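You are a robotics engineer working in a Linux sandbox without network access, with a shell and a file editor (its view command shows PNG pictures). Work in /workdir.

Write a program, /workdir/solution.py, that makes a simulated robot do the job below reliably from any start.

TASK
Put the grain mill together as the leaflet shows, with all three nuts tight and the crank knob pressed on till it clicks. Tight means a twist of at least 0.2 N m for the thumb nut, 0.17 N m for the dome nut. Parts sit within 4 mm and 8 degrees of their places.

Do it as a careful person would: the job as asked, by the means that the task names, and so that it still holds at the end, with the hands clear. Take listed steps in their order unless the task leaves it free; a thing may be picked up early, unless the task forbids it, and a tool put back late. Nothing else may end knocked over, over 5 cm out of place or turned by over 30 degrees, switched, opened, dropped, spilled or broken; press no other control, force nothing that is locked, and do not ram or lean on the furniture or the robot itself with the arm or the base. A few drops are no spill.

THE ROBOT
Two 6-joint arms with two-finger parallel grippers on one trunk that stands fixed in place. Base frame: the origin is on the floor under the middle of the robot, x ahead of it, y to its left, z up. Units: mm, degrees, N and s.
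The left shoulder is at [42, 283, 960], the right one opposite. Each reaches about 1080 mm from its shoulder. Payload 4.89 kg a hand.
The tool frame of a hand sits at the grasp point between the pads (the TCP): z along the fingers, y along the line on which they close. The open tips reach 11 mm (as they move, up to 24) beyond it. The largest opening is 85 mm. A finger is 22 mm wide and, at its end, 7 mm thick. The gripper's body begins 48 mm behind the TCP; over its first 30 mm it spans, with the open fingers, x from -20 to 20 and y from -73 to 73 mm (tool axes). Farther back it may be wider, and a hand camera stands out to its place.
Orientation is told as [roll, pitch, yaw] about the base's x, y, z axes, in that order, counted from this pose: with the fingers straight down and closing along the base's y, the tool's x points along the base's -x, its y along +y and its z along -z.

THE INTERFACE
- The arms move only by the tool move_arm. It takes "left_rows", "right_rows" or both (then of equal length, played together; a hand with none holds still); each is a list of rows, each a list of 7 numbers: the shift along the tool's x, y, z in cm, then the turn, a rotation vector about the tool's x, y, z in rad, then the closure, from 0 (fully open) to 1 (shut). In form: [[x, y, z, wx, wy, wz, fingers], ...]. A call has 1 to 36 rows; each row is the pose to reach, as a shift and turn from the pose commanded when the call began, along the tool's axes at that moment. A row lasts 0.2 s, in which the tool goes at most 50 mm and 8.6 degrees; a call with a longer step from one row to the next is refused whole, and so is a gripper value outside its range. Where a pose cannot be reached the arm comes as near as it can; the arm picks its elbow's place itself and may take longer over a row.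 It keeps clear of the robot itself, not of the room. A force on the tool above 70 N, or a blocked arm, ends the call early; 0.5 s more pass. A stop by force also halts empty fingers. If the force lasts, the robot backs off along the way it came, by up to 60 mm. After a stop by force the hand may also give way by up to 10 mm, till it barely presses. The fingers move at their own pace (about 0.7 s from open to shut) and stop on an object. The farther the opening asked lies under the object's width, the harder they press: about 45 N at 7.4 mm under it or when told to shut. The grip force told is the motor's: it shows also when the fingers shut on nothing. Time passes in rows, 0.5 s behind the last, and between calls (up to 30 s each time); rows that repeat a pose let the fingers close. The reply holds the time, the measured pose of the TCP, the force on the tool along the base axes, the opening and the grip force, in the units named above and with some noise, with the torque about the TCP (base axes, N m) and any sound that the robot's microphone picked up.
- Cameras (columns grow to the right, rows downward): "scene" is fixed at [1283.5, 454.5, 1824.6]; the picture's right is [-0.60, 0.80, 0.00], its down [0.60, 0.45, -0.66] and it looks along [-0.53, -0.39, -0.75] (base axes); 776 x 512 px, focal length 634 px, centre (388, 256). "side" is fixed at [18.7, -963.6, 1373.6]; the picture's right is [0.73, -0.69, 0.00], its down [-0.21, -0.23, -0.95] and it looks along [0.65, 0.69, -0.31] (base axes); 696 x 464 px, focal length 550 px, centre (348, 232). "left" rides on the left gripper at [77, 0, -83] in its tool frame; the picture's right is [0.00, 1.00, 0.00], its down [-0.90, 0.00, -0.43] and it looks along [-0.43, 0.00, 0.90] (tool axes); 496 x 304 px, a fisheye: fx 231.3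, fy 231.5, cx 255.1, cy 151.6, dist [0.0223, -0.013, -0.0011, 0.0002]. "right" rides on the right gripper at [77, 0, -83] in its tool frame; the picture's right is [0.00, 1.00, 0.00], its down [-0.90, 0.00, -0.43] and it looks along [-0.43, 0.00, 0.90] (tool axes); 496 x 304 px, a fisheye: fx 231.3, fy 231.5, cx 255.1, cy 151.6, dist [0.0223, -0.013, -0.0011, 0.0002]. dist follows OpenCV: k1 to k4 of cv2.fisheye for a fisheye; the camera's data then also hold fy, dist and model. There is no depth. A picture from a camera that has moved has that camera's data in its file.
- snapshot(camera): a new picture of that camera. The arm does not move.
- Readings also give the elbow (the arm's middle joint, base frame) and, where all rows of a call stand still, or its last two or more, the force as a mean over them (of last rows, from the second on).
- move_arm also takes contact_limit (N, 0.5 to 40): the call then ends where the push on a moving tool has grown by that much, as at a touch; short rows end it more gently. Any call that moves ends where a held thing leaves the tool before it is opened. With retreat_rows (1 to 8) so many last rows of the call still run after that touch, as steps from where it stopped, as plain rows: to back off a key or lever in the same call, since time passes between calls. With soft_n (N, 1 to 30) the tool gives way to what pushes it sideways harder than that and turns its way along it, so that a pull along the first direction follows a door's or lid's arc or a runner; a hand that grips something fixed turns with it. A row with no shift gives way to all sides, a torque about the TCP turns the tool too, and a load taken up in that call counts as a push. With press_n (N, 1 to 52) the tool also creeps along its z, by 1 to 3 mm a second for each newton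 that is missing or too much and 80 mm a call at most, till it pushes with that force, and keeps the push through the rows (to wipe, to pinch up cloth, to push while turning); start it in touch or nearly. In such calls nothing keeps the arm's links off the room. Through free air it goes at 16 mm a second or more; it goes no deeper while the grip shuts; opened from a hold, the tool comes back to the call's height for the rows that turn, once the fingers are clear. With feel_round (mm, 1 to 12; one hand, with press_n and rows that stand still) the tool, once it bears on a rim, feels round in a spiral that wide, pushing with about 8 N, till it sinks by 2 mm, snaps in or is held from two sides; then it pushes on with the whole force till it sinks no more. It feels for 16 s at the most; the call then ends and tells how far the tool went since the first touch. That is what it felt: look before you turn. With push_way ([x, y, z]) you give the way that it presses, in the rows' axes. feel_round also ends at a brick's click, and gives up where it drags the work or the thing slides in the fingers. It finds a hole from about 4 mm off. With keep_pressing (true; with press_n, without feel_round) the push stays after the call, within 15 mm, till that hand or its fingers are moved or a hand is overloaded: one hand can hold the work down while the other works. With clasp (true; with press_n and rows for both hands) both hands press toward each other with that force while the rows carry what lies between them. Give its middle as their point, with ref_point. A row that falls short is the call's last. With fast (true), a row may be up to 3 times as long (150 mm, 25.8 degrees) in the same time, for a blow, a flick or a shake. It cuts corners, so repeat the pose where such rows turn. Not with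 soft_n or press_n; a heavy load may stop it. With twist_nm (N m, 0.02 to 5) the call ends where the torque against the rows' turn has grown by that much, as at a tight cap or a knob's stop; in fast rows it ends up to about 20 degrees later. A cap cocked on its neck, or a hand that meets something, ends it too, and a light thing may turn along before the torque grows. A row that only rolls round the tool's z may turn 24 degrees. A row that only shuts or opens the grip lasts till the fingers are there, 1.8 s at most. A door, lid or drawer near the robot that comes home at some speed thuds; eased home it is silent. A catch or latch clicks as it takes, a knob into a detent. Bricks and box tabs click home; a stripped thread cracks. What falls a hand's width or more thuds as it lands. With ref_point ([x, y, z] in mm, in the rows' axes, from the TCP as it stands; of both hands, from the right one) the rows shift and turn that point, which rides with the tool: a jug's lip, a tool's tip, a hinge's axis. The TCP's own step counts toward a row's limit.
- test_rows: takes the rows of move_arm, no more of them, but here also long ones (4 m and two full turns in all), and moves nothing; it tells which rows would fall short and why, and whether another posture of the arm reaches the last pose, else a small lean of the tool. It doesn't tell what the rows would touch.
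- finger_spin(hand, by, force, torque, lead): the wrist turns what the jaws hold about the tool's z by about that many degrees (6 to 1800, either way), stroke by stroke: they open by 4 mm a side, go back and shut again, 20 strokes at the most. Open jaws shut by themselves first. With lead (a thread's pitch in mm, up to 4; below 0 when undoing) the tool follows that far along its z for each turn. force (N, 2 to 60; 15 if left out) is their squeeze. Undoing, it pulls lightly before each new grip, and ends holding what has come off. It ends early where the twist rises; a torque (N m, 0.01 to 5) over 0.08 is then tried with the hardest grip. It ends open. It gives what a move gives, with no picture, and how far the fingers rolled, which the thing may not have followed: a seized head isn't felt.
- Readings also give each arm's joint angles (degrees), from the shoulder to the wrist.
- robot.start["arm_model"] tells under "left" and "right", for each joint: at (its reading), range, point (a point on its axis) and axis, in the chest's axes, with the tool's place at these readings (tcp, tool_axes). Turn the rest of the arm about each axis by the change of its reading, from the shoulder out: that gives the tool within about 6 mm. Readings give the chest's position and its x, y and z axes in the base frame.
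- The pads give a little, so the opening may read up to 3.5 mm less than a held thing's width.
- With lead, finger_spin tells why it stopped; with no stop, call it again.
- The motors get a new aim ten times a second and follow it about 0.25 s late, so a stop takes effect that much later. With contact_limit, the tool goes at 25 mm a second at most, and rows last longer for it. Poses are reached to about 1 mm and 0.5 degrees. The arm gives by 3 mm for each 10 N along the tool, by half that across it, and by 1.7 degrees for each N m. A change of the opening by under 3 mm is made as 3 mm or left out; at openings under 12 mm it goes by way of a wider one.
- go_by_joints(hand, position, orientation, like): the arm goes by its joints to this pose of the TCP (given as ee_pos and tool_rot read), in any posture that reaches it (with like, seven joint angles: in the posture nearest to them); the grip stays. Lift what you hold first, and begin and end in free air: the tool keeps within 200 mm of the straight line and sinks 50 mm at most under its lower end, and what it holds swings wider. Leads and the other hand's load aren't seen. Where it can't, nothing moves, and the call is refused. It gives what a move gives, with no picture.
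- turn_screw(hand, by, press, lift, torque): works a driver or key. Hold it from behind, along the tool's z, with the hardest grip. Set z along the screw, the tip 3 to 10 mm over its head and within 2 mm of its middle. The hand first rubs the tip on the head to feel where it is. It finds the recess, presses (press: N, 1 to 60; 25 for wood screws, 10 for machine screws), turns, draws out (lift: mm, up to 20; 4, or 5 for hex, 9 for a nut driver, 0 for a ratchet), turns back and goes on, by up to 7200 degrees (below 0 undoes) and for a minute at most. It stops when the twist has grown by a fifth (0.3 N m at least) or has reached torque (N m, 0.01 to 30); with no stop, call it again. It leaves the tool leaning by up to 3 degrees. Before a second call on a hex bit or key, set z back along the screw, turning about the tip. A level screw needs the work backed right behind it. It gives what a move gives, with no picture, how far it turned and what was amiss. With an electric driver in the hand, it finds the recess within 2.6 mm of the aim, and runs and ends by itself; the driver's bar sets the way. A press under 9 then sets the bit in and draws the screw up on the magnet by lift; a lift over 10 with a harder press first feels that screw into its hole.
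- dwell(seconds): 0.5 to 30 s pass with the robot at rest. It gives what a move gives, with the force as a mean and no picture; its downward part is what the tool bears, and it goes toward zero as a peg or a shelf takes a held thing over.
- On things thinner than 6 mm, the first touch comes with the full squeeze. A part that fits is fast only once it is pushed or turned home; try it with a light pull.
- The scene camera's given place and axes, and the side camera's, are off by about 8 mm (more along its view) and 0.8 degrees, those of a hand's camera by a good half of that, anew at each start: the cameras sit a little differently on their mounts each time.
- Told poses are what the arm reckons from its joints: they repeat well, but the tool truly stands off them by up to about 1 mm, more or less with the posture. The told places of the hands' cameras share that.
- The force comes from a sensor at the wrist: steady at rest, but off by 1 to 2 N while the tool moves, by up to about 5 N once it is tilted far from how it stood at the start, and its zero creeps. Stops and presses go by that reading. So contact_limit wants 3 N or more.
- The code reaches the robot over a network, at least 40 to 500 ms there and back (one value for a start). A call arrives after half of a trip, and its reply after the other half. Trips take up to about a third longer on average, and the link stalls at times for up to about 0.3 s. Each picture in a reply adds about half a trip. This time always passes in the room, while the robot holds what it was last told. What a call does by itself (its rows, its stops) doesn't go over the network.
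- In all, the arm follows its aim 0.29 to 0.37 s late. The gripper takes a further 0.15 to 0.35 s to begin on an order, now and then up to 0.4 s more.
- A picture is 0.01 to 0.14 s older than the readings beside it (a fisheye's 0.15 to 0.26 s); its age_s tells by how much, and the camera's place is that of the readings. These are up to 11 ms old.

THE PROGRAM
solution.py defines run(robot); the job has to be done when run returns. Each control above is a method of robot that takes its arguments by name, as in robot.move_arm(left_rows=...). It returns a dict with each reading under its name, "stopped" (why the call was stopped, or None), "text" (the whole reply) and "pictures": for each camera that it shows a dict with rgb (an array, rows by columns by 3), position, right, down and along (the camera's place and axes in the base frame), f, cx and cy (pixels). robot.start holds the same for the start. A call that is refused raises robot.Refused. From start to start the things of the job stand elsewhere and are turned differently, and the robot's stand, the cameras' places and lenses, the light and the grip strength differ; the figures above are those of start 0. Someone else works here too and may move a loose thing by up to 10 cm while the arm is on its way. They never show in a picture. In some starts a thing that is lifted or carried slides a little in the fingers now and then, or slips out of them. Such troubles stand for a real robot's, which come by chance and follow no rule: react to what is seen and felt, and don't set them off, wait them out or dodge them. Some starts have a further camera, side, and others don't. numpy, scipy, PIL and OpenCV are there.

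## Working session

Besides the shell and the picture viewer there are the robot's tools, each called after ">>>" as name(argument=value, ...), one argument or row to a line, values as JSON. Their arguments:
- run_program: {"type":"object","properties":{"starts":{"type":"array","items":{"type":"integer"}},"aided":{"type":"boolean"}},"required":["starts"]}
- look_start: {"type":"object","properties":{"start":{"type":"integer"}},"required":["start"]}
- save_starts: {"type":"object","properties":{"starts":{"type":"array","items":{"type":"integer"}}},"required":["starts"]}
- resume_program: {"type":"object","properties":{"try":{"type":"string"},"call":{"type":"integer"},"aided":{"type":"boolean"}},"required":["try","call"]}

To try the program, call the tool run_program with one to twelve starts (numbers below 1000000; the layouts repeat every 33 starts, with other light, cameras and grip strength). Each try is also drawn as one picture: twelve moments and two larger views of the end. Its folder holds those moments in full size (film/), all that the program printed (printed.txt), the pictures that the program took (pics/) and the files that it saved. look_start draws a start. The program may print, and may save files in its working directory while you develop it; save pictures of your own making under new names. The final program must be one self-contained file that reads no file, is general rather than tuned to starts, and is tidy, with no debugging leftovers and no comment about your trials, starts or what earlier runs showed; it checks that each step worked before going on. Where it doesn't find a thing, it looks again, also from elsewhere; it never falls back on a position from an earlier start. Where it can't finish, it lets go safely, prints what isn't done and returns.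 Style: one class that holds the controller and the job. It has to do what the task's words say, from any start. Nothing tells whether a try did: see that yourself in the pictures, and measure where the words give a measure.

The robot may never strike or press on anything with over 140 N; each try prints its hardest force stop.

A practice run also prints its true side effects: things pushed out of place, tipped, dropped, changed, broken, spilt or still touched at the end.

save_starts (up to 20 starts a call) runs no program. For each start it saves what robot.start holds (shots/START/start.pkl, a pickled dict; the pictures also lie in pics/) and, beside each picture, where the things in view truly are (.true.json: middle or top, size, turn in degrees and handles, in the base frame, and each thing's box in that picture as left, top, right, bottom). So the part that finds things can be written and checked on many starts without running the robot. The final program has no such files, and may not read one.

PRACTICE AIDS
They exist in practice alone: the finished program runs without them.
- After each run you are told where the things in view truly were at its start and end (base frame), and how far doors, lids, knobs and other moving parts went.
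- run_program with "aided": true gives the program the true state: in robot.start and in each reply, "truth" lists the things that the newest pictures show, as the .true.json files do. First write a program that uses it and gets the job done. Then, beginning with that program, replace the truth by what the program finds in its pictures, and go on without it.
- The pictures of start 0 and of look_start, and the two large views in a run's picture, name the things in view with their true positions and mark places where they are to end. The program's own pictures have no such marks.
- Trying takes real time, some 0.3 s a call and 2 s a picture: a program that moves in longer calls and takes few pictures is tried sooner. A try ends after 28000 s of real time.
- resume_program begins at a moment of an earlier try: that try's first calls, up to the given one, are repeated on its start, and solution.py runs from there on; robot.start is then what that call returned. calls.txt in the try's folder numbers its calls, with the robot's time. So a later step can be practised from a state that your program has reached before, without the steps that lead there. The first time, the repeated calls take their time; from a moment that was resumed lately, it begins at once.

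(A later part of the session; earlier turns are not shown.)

```bash
cd /workdir; cat src/g_handle.py
```

```text
    # ------------------------------------------------------------ taking and setting down

    def still_there(self, plan):
        """Looks at a part from just over its grip and corrects the plan; tells whether the part shows where it was."""
        part = plan.part
        before, after = sights_of(part.views), sights_of([self.look(plan.hand)])
        scene = self.scene([part.name])
        pose = self.keyed(part, refit(part.look, part.pose, before + after, scene).pose)
        if edge_score(part.shape, pose, after) < 0.4 * edge_score(part.shape, pose, before):
            return False
        afloat = hover_height(part.shape, pose, scene.ground)
        pose = raised(pose, -afloat * (abs(afloat) < 2))
        plan.start, part.pose = compose(compose(pose, inverse(part.pose)), plan.start), pose
        return True

    def reach_for(self, part, planner):
        """Brings an open hand over a part that is still where it was seen; gives the plan for the grip, if there is one."""
        doubted, perched, part.perched = None, part.perched, False
        for _ in range(4):
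            plan = part.pose is not None and planner(part)
            if not perched:
                self.locate(part, plan and plan.hand)
                plan = planner(part)
            if not plan:
                return None
            self.park(OTHER[plan.hand])
            self.closure[plan.hand] = closure_for(plan.grip.width + plan.play)
            self.travel({plan.hand: backed_off(compose(plan.start, plan.grip.pose), 40)}, rest=3)
            if perched or self.still_there(plan) or doubted is not None and np.linalg.norm(doubted - part.pose[0]) < 3:
                return plan
            doubted = part.pose[0]
        raise Trouble(f"the {part.name} does not stay in its place")

    def grasp(self, plan):
        """Goes down onto a part from over its grip and takes it up."""
        part, hand, take = plan.part, plan.hand, compose(plan.start, plan.grip.pose)
        self.glide({hand: take}, 5, contact_limit=8)
        if self.miss(hand, take) < 4:
            self.set_jaws([hand], 0)
        if self.miss(hand, take) > 4 or not -3.5 < self.opening(hand) - plan.grip.width < 2:
            part.misses.append(take[1])
            raise Trouble(f"the grip on the {part.name} missed")
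        planned = inverse(plan.grip.pose)
        pose = compose(inverse(self.pose(hand)), plan.start)[0] * [1, 0, 1] + planned[0] * [0, 1, 0], planned[1]
        self.held[hand] = Record(part=part, pose=pose, gripped=pose, width=self.opening(hand), drop=plan.grip.drop,
                                 origin=plan.start, by_wall=abs(point_of(pose, part.shape.centre)[1]) > 20)
        self.shift(hand, 36 * UP, 8, rest=3 * self.held[hand].by_wall)
        if self.held[hand].by_wall:
            self.look(hand)

    def make_room(self, part):
        """Moves a part that cannot be taken straight to its seat, or else what is next to it; tells whether it could."""
        loose = [other for other in self.parts.values() if other.seat is None and other.pose is not None
                 and other.name not in ("body", "spindle") and np.linalg.norm(other.pose[0] - part.pose[0]) < 110]
        for other in sorted(loose, key=lambda other: np.linalg.norm(other.pose[0] - part.pose[0])):
            plan = self.plan_move(other) and self.reach_for(other, self.plan_move)
            if plan:
                self.grasp(plan)
                self.held[plan.hand].origin = plan.goal
                self.let_go(plan.hand)
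                other.views, other.misses = [], []
                return True
        return False

    def pick(self, part):
        """Takes a part up, so that it can go into its seat; gives the hand that holds it.

        Where no room can be made, the fingers are let come nearer to what stands round it."""
        self.leeway = 0
        for _ in range(7):
            plan = self.reach_for(part, self.plan_step)
            if plan:
                self.grasp(plan)
                return plan.hand
            if not self.make_room(part):
                self.leeway = min(self.leeway + 2, 6)
        raise Trouble(f"there is no room to grip the {part.name}")

    def holding_at(self, hand, pose, height=0.0):
        """The tool pose that holds the part so high over a pose."""
        return raised(compose(pose, inverse(self.held[hand].pose)), height)

    def descend(self, hand, goal, gates, lowest):
        """Lets the held part down over a goal till it touches, slowly at the gates; tells how high it then is."""
        heights = np.arange(self.held_pose(hand)[0][2] - goal[0][2], lowest - 1, -1.0)
        if len(heights) > 1:
            slow = (abs(heights[1:, None] - gates).min(1) < 4) | (heights[1:] < lowest + 10)
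            positions, matrix = self.holding_at(hand, goal, heights)
            way = positions, np.array([matrix] * len(heights)), np.where(slow, 1.3, 5)
            self.play(self.paced({hand: way}, 1), contact_limit=5)
        return self.held_pose(hand)[0][2] - goal[0][2]

    def release(self, hand):
        hold, pose = self.held[hand], self.held_pose(hand)
        self.held[hand], hold.part.pose = None, pose
        self.set_jaws([hand], max(hold.width + 9, 14))

    def let_go(self, hand):
        """Puts what a hand holds back where it was taken, or takes the fingers off what they grip."""
        hold = self.held[hand]
        if hold:
            self.travel({hand: self.holding_at(hand, hold.origin, 36)})
            self.descend(hand, hold.origin, vec(30, 12), -4)
            self.release(hand)
        elif self.closure[hand] == 1 and self.opening(hand) > 2:
            self.set_jaws([hand], self.opening(hand) + 9)

    # ------------------------------------------------------------ putting parts in

    def best_spin(self, hand, step):
        """How to turn the held part in its seat, so that the hand has room and reach."""
        hold = self.held[hand]
        kind = hold.part.kind
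        puts = self.holding_at(hand, spun([self.seat_of(step)], kind.fits), hold.drop)
        score = self.rate(hand, puts, (hold.width, hold.width + 8), self.blocks(), step.rise + 2)
        score -= abs(arm_posture(hand, puts).roll - self.wrist(hand)) / 120
        if score.max() == -np.inf:
            raise Trouble(f"the {step.name} cannot be put in from this grip")
        return kind.fits[score.argmax()]

    def peer_past(self, hand, step, goal):
        """Looks at a seat with the held part drawn aside, from over everything that the mill could put in the way."""
        over, balls = self.holding_at(hand, goal, step.gates.max()), self.held[hand].part.kind.balls
        away = unit(over[1][:, 0] * [-1, -1, 0])
        aside = over[0] + away * (20 + (balls[:, 3] - balls[:, :3] @ goal[1].T @ away).max()), over[1]
        centres, radii = hand_balls(hand, aside, self.tool_balls(hand))
        least = max(lift_needed(self.blocks(), centres, radii + 12), 0)
        for lift in (max(COUNTER + 205 - (centres[:, 2] - radii).min(), least), least):
            if self.route(hand, raised(aside, lift)):
                self.travel({hand: raised(aside, lift)}, rest=3)
                return [self.look(hand)]
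        return []

    def aim_at_seat(self, hand, step):
        """Brings the held part over its seat and measures both; gives the pose that it is to take."""
        spin = placed(yaw=self.best_spin(hand, step))
        views = self.peer_past(hand, step, compose(self.seat_of(step), spin))
        seat = self.measure_seat(step, views)
        if seat.score < 0.2:
            views += self.inspect(hand, [point_of(self.parts[step.on].pose, step.mouth)], 230, views)
            seat = self.measure_seat(step, views)
        self.travel({hand: self.holding_at(hand, compose(seat.pose, spin), step.rise)}, rest=3)
        goal = compose(self.measure_seat(step, views + [self.look(hand)]).pose, spin)
        self.settle(hand, self.holding_at(hand, goal, step.rise))
        return goal

    def wiggle(self, hand):
        """Twists the held part to and fro under a light push, till its square drops in."""
        start = self.held_pose(hand)
        for first, last in ((0, 48), (48, -48), (-48, 0)):
            now = self.held_pose(hand)[0], start[1]
            angles = np.linspace(first, last, abs(last - first) // 4 + 1)[1:]
            self.bear_along(hand, 3, self.holding_at(hand, spun([now], angles)))
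            if start[0][2] - self.held_pose(hand)[0][2] > 3:
                return

    def circle_in(self, hand):
        """Slides the held part round in widening circles under a light push, till it sinks."""
        top = self.pose(hand)[0][2]
        for radius in (1.6, 2.5, 3.4, 4.3):
            position, matrix = self.aim[hand]
            ring = position + np.vstack([circle(radius, 0, int(8 * radius)), np.zeros((2, 3))])
            self.bear_along(hand, 3.5, (ring, np.array([matrix] * len(ring))))
            if top - self.pose(hand)[0][2] > 2.2:
                return

    def is_caught(self, hand, shake):
        """Tells whether the held nut sits on its thread, which keeps it from going sideways."""
        middle, places = self.aim[hand], []
        for across in (shake, -shake, 0):
            goal = middle[0] + across * unit(vec(1, 1, 0)) + 0.8 * UP, middle[1]
            self.glide({hand: goal}, 3, rest=2)
            self.aim[hand] = goal
            places.append(self.pose(hand)[0][:2])
        return np.linalg.norm(places[0] - places[1]) < 2 * shake - 2

    def work_in(self, hand, step, goal):
        """Lowers the held part into its seat, feeling for the way where it catches; tells whether it got there."""
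        drop, last, stuck = self.held[hand].drop, step.gates.min(), np.inf
        for _ in range(len(step.gates) + 2):
            height = self.descend(hand, goal, step.gates, drop - 1 if drop else -6)
            jammed = height > stuck - 1.5
            if step.name in THREADS:
                if height < last + 2 and self.is_caught(hand, THREADS[step.name].shake):
                    return True
            elif height < last - (2 if jammed else 3.5):
                if height > drop + 4:
                    self.press(hand, 7, 8)
                return self.held_pose(hand)[0][2] - goal[0][2] < drop + 12
            if jammed:
                return False
            stuck = height
            if step.keyed and height < last + 3:
                self.wiggle(hand)
            else:
                self.circle_in(hand)
            position, matrix = self.held_pose(hand)
            goal = np.append(position[:2], goal[0][2]), rot_z(yaw_of(matrix))
        return False

    def put_in(self, name):
        """Takes a part and sets it in its seat."""
        step, part = STEPS[name], self.parts[name]
        hand = self.pick(part)
        for _ in range(3):
            goal = self.aim_at_seat(hand, step)
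            if self.work_in(hand, step, goal):
                if self.held[hand].drop:
                    self.shift(hand, 1.2 * UP)
                self.release(hand)
                seat = compose(inverse(self.body.pose), self.seat_of(step))
                self.seat(part, placed(*seat[0], yaw_of(self.body.pose[1].T @ part.pose[1])))
                return
            self.glide({hand: raised(self.aim[hand], goal[0][2] + step.rise - self.held_pose(hand)[0][2])}, 8)
        raise Trouble(f"the {name} does not go into its seat")

    # ------------------------------------------------------------ moving the mill

    @staticmethod
    def spare_reach(pose):
        """How much reach upright hands have to spare over the nuts and the knob of a mill that stands so."""
        spots = carried(pose, np.array([[POST, 0, 248], [-POST, 0, 248], [0, 0, 290], [PIN, 0, 305]]))
        return np.max([reach_margin(hand, (spots, np.broadcast_to(DOWN, spots.shape + (3,)))) for hand in SIDE], 0).min(-1)

    def site_score(self, sites):
        """Rates places for the body, as far as there is a lack of reach over its nuts or of room round it."""
        outline = carried(sites, self.body.kind.balls[self.body.kind.balls[:, 2] == 0, :3])
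        small = [each for name in LONG_PARTS + SMALL_PARTS if self.parts[name].pose is not None
                 for each in part_blocks(self.parts[name].kind, self.parts[name].pose)]
        room, elbow_room = (block_offsets(blocks, outline)[0].min((-2, -1), initial=99)
                            for blocks in (self.blocks(without=["body"])[1:], np.reshape(small, (-1, 8))))
        return Record(reach=self.spare_reach(sites), room=room, elbow_room=elbow_room)

    def best_site(self):
        """A free place between the boards where the nuts are in reach and the opening faces the robot."""
        board = self.fixtures["small board"][0]
        places = np.array([(board[0] + x, board[1] + y, COUNTER) for x in range(-65, 40, 5) for y in range(190, 280, 5)])
        site = self.site_score((places, np.broadcast_to(rot_z(-90), (len(places), 3, 3))))
        score = (1.5 * np.minimum(site.reach, 14) + 3 * np.minimum(site.room, 9) + np.minimum(site.room, 20) / 2
                 + np.minimum(site.elbow_room, 58) - np.linalg.norm(places - self.body.pose[0], axis=1) / 10)
        return places[score.argmax()], rot_z(-90)

    def hang_mill(self, pose):
        """Looks whether the body has slid or swung in the two hands, and if so brings it back into this pose."""
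        views, best = [self.look(hand) for hand in SIDE], None
        for slide, swing, tilt in product((0, 5, 10, 15), (0, -4, 4, -8, 8, -13, 13), (0, -4, 4, -8, 8)):
            start = compose(compose(pose, ((POST_GRIP - slide) * UP, turn((swing, tilt, 0)))), placed(0, 0, -POST_GRIP))
            found = self.measure(self.body, views, (6, 6, 6, 5, 5, 3), None, 6, start)
            best = found if not best or found.score > best.score else best
            if best.score > 0.52:
                break
        if best.score > 0.4 and np.linalg.norm(best.pose[0] - pose[0]) > 4:
            change = compose(pose, inverse(best.pose))
            self.glide({hand: compose(change, self.aim[hand]) for hand in SIDE}, 5)

    def carry_mill(self, goal):
        """Lifts the body by its two posts, a hand on each, and sets it down a quarter turn at most from how it was."""
        start = self.body.pose
        share, spin = np.linspace(0, 1, 12), wrap(yaw_of(goal[1]) - yaw_of(start[1]))
        way = start[0] + np.outer(share, (goal[0] - start[0]) * [1, 1, 0]), start[1] @ rot_z(spin * share)
        balls, end = self.body.kind.balls, (way[0][-1], way[1][-1])
        lift = np.clip(lift_needed(self.blocks(without=["body"])[1:], carried(way, balls[:, :3]), balls[:, 3]).max(), 0, 60) + 10
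        posts, grips, backs = {}, {}, {}
        for hand, side in SIDE.items():
            matrix = rot_z(180 + 115 * side) @ rot_y(-40) @ DOWN
            posts[hand] = carried(way, vec(side * POST * np.sign(way[1][6, 1, 0]), 0, POST_GRIP)[None])[:, 0]
            grips[hand] = posts[hand][0] - matrix[:, 2] * (tip_reach(8) - 12), matrix
            backs[hand] = 15 * UP - 40 * matrix[:, 2]
            self.closure[hand] = closure_for(32)
        self.travel({hand: (place + backs[hand], matrix) for hand, (place, matrix) in grips.items()})
        if not self.glide(grips, 5, contact_limit=8):
            self.set_jaws(SIDE, 0)
        if all(abs(self.opening(hand) - 8) < 3 for hand in SIDE):
            self.glide({hand: raised(self.aim[hand], lift) for hand in SIDE}, 8, rest=3)
            self.hang_mill(raised(start, lift))
            self.play(self.paced({hand: (place + posts[hand] - posts[hand][0], np.array([matrix] * len(share)), 8)
                                  for hand, (place, matrix) in self.aim.items()}, 3))
            self.hang_mill(raised(end, lift))
            self.glide({hand: raised(self.aim[hand], -lift - 2) for hand in SIDE}, 2.5)
            self.set_mill(end)
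        self.set_jaws(SIDE, 32)
        self.glide({hand: (self.aim[hand][0] + backs[hand], self.aim[hand][1]) for hand in SIDE})

    def site_mill(self):
        """Turns and moves the body where its nuts would be out of reach, its opening faces away or it crowds the parts."""
        level = True
        for moves in range(5):
            spin, site = wrap(-90 - yaw_of(self.body.pose[1])), self.site_score(self.body.pose)
            if level and abs(spin) < 30 and site.reach > 4 and (moves or site.elbow_room > 45):
                return
            goal = self.best_site()
            self.carry_mill(goal if abs(spin) < 105 else (goal[0], self.body.pose[1] @ rot_z(90 * np.sign(spin))))
            level = slant(self.measure(self.body, self.look_at(self.body), (3, 3, 3, 3, 3, 2), spread=5).pose[1]) < 2
        raise Trouble("the body could not be brought into reach")
```

```bash
cd /workdir; cat src/h_job.py
```

```text
    # ------------------------------------------------------------ nuts

    def upright_hand(self, point):
        return max(SIDE, key=lambda hand: reach_margin(hand, (point + 50 * UP, DOWN)))

    def hover_over(self, hand, part, opening, roll):
        """Brings an upright hand over a round part of the mill; gives the middle of the part's foot."""
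        self.closure[hand] = closure_for(opening)
        self.travel({hand: upright(hand, part.pose[0] + (part.kind.height + 15) * UP, part.kind.width, roll)}, rest=3)
        views = [self.look(hand)]
        self.measure_mill(views)
        return np.append(self.measure(part, views, FIRM).pose[0][:2], part.pose[0][2])

    def straighten_spindle(self):
        """Pinches the spindle's tip from two ways, which brings it over the mill's middle if it leans."""
        tip = point_of(self.body.pose, (0, 0, 227))
        hand = self.upright_hand(tip)
        self.park(OTHER[hand])
        self.closure[hand] = closure_for(44)
        self.travel({hand: upright(hand, tip, 6, -45)})
        for angle in (90, 0):
            self.set_jaws([hand], 0)
            self.set_jaws([hand], 44)
            self.roll(hand, angle, 22)

    def come_onto(self, hand, nut, roll=-155):
        """Sets the open fingers round a nut."""
        foot = self.hover_over(hand, nut, nut.kind.width + 9, roll)
        grip = upright(hand, foot + 4 * UP, nut.kind.width, roll)
        self.glide({hand: (np.append(grip[0][:2], self.aim[hand][0][2]), grip[1])}, 10)
        self.glide({hand: grip}, 4, contact_limit=8)
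        if self.miss(hand, grip) > 4:
            raise Trouble(f"the fingers did not get round the {nut.name}")

    def stroke(self, hand, nut, angle, step, twist):
        """Takes a new grip on a nut and turns it; tells whether the twist was reached."""
        wide = closure_for(nut.kind.width + 9)
        back = -155 - self.wrist(hand)
        rows = [[0, 0, 0, 0, 0, np.radians(each), wide] for each in np.linspace(0, back, int(abs(back) / 23) + 2)]
        self.closure[hand] = 1.0
        self.command("move_arm", **{hand + "_rows": rows + [rows[-1], rows[-1][:6] + [1.0]]})
        self.track_aim(hand)
        if abs(self.opening(hand) - nut.kind.width) > 3.5:
            raise Trouble(f"the {nut.name} is not between the fingers")
        thread, start = THREADS[nut.name], self.wrist(hand)
        stopped = self.roll(hand, angle, step, thread.pitch, twist_nm=twist)
        height = nut.seat[0][2] - thread.pitch * (self.wrist(hand) - start) / 360
        self.seat(nut, placed(*nut.seat[0][:2], max(height, thread.home)))
        return "torque" in (stopped or "")

    def run_down(self, hand, nut):
        """Spins a nut down its thread till it bears."""
        thread = THREADS[nut.name]
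        for _ in range(int(360 / 315 * (nut.seat[0][2] - thread.home) / thread.pitch) + 4):
            if self.stroke(hand, nut, 315, 22, 0.16) and nut.seat[0][2] < thread.home + 1.5:
                break
        self.seat(nut, placed(*nut.seat[0][:2], thread.home))

    def touch_top(self, hand, top, opening):
        """Brings the fingertips from straight above onto a point; tells how high over it they touch."""
        self.set_jaws([hand], opening)
        self.glide({hand: (top + (tip_reach(opening) + 7) * UP, self.aim[hand][1])}, 10)
        if not self.shift(hand, -13 * UP, 1.3, contact_limit=4):
            raise Trouble("the fingertips touched nothing")
        return self.pose(hand)[0][2] - tip_reach(opening) - top[2]

    def press_tight(self, hand, nut):
        """Turns a nut on a little with the fingertips pressing on its top; gives the greatest twist felt."""
        thread, felt = THREADS[nut.name], 0
        top = np.append(self.aim[hand][0][:2], nut.pose[0][2] + thread.bearing)
        self.set_jaws([hand], nut.kind.width + 9)
        self.glide({hand: (top + 38 * UP, self.aim[hand][1])}, 8)
        self.roll(hand, -20 - self.wrist(hand), 22)
        self.command("dwell", seconds=0.5)
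        idle = self.state[hand + "_moment"][2]
        self.touch_top(hand, top, thread.opening)
        self.press(hand, 50, 6, keep_pressing=True)
        for _ in range(4):
            if felt < thread.twist:
                self.roll(hand, 9, 2.5, press_n=50, keep_pressing=True)
                felt = max(felt, self.state[hand + "_moment"][2] - idle)
        self.shift(hand, 20 * UP, 6)
        self.track_aim(hand)
        return felt

    def tighten(self, hand, nut):
        """Twists a nut tight from above, as a grip on its sides slips too early."""
        thread, felt = THREADS[nut.name], 0
        for _ in range(4):
            felt = max(felt, self.press_tight(hand, nut))
            if felt > thread.twist:
                return
        if felt < thread.tight:
            raise Trouble(f"the {nut.name} is not tight")

    def screw_on(self, name, tighten):
        """Runs a thumb nut down, and tightens it if that is asked."""
        nut = self.parts[name]
        hand = self.upright_hand(nut.pose[0])
        self.park(OTHER[hand])
        self.come_onto(hand, nut)
        self.run_down(hand, nut)
        if tighten:
            self.tighten(hand, nut)
        self.let_go(hand)

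    def block_crank(self, hand):
        """Puts shut fingers into the crank's way, so that the spindle cannot turn along; gives where it will rest."""
        bearings = SIDE[hand] * 110 + np.arange(-45.0, 46, 5)
        matrices = rot_z(bearings) @ rot_y(45) @ rot_z(180) @ DOWN
        poses = self.body.pose[0] + apply(rot_z(bearings), vec(86, 0, 203)) - tip_reach(0) * matrices[:, :, 2], matrices
        free = abs(wrap(bearings - yaw_of(self.parts["crank"].pose[1]))) > 30
        score = self.rate(hand, poses, (0,), self.blocks(), 40, free) - abs(bearings - SIDE[hand] * 110) / 30
        if score.max() == -np.inf:
            raise Trouble("the crank cannot be held")
        self.closure[hand] = 1.0
        self.travel({hand: (poses[0][score.argmax()], matrices[score.argmax()])})
        return bearings[score.argmax()] + 17

    def turn_crank_to(self, yaw):
        """Counts the crank, and the knob if it is on, as pointing so in the mill's frame."""
        crank, knob = self.parts["crank"], self.parts["knob"]
        self.seat(crank, placed(*crank.seat[0], yaw))
        if knob.seat is not None:
            self.seat(knob, compose(crank.seat, placed(PIN, 0, 8)))

    def find_crank(self):
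        crank, nut = self.parts["crank"], self.parts["dome nut"]
        views = self.inspect(self.nearest_hand(nut.pose[0]), [nut.pose[0]] * 2, 190, without=["dome nut"])
        self.measure_mill(views)
        self.measure_spin(crank, views, range(0, 360, 6))
        self.turn_crank_to(yaw_of(crank.seat[1]))

    def screw_on_dome_nut(self):
        nut = self.parts["dome nut"]
        hand = self.upright_hand(nut.pose[0])
        self.find_crank()
        self.park(hand)
        rest = self.block_crank(OTHER[hand])
        self.come_onto(hand, nut)
        self.run_down(hand, nut)
        self.tighten(hand, nut)
        self.let_go(hand)
        self.turn_crank_to(rest - yaw_of(self.body.pose[1]))
        self.park(OTHER[hand])
        self.find_crank()

    # ------------------------------------------------------------ crank, knob and tray

    def press_knob(self):
        """Presses the knob onto its pin till it clicks."""
        knob = self.parts["knob"]
        hand = self.upright_hand(knob.pose[0])
        self.park(OTHER[hand])
        top = self.hover_over(hand, knob, 40, 0) + knob.kind.height * UP
        height = self.touch_top(hand, top, 0)
        clicked = False
        for force in (28, 42):
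            if not clicked:
                self.press(hand, force, 10)
                clicked = "heard" in self.state["text"]
        self.shift(hand, 14 * UP, 8)
        self.track_aim(hand)
        if not clicked and min(height, self.touch_top(hand, top, 0)) > -1.3:
            raise Trouble("the knob did not click")
        self.seat(knob, compose(self.parts["crank"].seat, placed(PIN, 0, 8)))
        self.closure[hand] = closure_for(40)

    def set_crank(self):
        """Turns the crank by its nut till it points as the leaflet shows."""
        nut = self.parts["dome nut"]
        for left in (4, 3, 2, 1, 0):
            self.find_crank()
            off = yaw_of(self.parts["crank"].seat[1])
            if abs(off) < (3.5 if left else 7):
                return
            if left:
                hand = self.upright_hand(nut.pose[0])
                self.park(OTHER[hand])
                self.come_onto(hand, nut, -off / 2)
                self.set_jaws([hand], 0)
                self.roll(hand, off, 8)
                self.let_go(hand)
                self.turn_crank_to(0)
                self.shift(hand, 50 * UP)
        self.undone.append("the crank does not point as in the leaflet")

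    def slide_tray_in(self):
        """Takes the tray by a wall and slides it into the body, that wall's corner first, as far as the fingers allow."""
        tray = self.parts["tray"]
        self.look_at(self.body)
        hand = self.pick(tray)
        side = np.sign(inverse(self.held[hand].pose)[0][0])
        corner = side * 48, 76.8, 0

        def holding(across, depth, up, yaw):
            """The tool pose with that corner so far outward and inward from its place at the body's face."""
            place = compose(self.body.pose, placed(side * (48 + across), depth - 75, 12 + up, side * yaw))
            return self.holding_at(hand, compose(place, inverse(placed(*corner))))

        def move(across, depth, up, yaw, pace, **options):
            """Goes there; tells how deep in the corner is then."""
            self.glide({hand: holding(across, depth, up, yaw)}, pace, **options)
            return seen_from(self.body.pose, point_of(self.held_pose(hand), corner))[1] + 75

        for _ in range(3):
            self.travel({hand: holding(-6, -16, 0, 9)}, rest=3)
            self.look(hand)
            for up in (0, 2.5, -2.5, 5, -5, 7.5):
                move(-6, -7, up, 9, 8)
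                if move(-6, 10, up, 9, 1.5, contact_limit=5) < 6:
                    continue
                move(2, 10, up, 9, 3, contact_limit=6)
                move(2, 22, up, 4, 1.5, contact_limit=6)
                if any(move(0, 66, up / 2, 0, 2.5, contact_limit=limit) > least for limit, least in ((6, 55), (6, 45), (8, 32))):
                    self.release(hand)
                    self.seat(tray, placed(0, seen_from(self.body.pose, tray.pose[0])[1], 10))
                    return
                move(0, 8, up, 7, 4)
            move(-6, -16, 0, 9, 8)
        raise Trouble("the tray does not go into the body")

    def measure_tray(self):
        """Tells by sight how far the tray stands out of its home."""
        tray = self.parts["tray"]
        found = self.measure(tray, self.look_at(tray), (2, 6, 2, 4, 4, 3), spread=5)
        if found.score < 0.2:
            tray.seat, tray.pose, tray.lost_at, tray.views = None, None, tray.pose[0], []
            raise Trouble("the tray is not in the body")
        self.seat(tray, placed(0, min(seen_from(self.body.pose, found.pose[0])[1], TRAY_HOME), 10))
        return TRAY_HOME - tray.seat[0][1]

    def push_tray_home(self):
        """Pushes the tray in by its knob with shut fingertips, till it stops."""
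        tray, inward = self.parts["tray"], self.body.pose[1][:, 1]
        matrices = np.array([self.body.pose[1] @ rot_z(-90) @ rot_y(45) @ rot_z(spin) @ DOWN for spin in (0, 180)])
        poses = point_of(tray.pose, (0, -105, 13)) - tip_reach(0) * matrices[:, :, 2], matrices
        scores = {hand: self.rate(hand, poses, (0,), self.blocks(), 40) - np.linalg.norm(self.aim[hand][0] - poses[0][0]) / 200
                  for hand in SIDE}
        hand = max(SIDE, key=lambda hand: scores[hand].max())
        self.park(OTHER[hand])
        self.closure[hand] = 1.0
        start = poses[0][scores[hand].argmax()], matrices[scores[hand].argmax()]
        self.travel({hand: start})
        home = start[0] + (19.7 + TRAY_HOME - tray.seat[0][1]) * inward
        self.glide({hand: (home - 9 * inward, start[1])}, 4, contact_limit=6)
        for limit in (6, 8, 8):
            stopped = self.glide({hand: (home + 7 * inward, start[1])}, 1.3, contact_limit=limit)
            short = (home - self.pose(hand)[0]) @ inward
            if short < 2.5:
                break
        self.shift(hand, -25 * inward, 10)
        self.seat(tray, placed(0, TRAY_HOME - max(short, 0), 10))
        self.closure[hand] = closure_for(40)
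        if short > 2.5 or not stopped:
            raise Trouble("the tray did not come home")

    # ------------------------------------------------------------ the job

    def attempt(self, action, *arguments):
        """Does a piece of the job, starting it afresh when something goes wrong."""
        for left in range(5, -1, -1):
            try:
                if self.mill_lost:
                    self.find_mill_again()
                return action(*arguments)
            except (Trouble, self.robot.Refused) as trouble:
                print(trouble)
                self.come_clear()
                if not left:
                    raise Trouble(str(trouble)) from trouble

    def come_clear(self):
        for hand in SIDE:
            for _ in range(2):
                try:
                    self.let_go(hand)
                    self.park(hand)
                    break
                except (Trouble, self.robot.Refused) as trouble:
                    print(trouble)

    def mount_part(self, name):
        """Puts a part in, unless it is in already, and checks that it sits."""
        part = self.parts[name]
        if part.seat is None:
            self.put_in(name)
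        if name == "crank":
            self.seat(part, (part.seat[0], rot_z(yaw_of(part.seat[1])) @ rot_y(6)))
        views = self.check_seat(part)
        if name == "runner stone":
            self.measure_spin(part, views, range(0, 90, 9), (vec(0, 0, 22), 9))

    def mount_bridge(self):
        if self.parts["bridge"].seat is None:
            self.straighten_spindle()
        self.mount_part("bridge")

    def mount_thumb_nut(self, name, tighten):
        self.mount_part(name)
        self.screw_on(name, tighten)
        self.check_seat(self.parts[name])

    def mount_dome_nut(self):
        self.mount_part("dome nut")
        self.screw_on_dome_nut()
        self.check_seat(self.parts["dome nut"])

    def mount_knob(self):
        self.mount_part("knob")
        self.press_knob()

    def mount_tray(self):
        if self.parts["tray"].seat is None:
            self.slide_tray_in()
        self.measure_tray()
        self.push_tray_home()
        if self.measure_tray() > 3.5:
            raise Trouble("the tray is not home")

    def pieces(self):
        """The job in the leaflet's order: what each piece does, and how."""
        def mount(*names):
            return [(f"fit the {name}", self.mount_part, name) for name in names]

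        return [("find the parts", self.take_stock), ("find the body's opening", self.find_front),
                ("set the body right", self.site_mill),
                *mount("bed stone", "spring", "runner stone", "spindle", "feed cone", "casing", "hopper"),
                ("fit the bridge", self.mount_bridge),
                ("run the first thumb nut down", self.mount_thumb_nut, "first thumb nut", False),
                ("tighten the second thumb nut", self.mount_thumb_nut, "second thumb nut", True),
                ("tighten the first thumb nut", self.mount_thumb_nut, "first thumb nut", True),
                *mount("bushing", "collar", "crank"),
                ("tighten the dome nut", self.mount_dome_nut), ("press the knob on", self.mount_knob),
                ("set the crank", self.set_crank), ("slide the tray in", self.mount_tray),
                ("check the crank", self.set_crank)]

    def run(self):
        pieces = self.pieces()
        try:
            while pieces:
                self.attempt(*pieces[0][1:])
                pieces.pop(0)
        except Trouble:
            self.undone += [piece[0] for piece in pieces]
        self.come_clear()
        print("Not done: " + "; ".join(self.undone) if self.undone else "The mill is put together.")
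```

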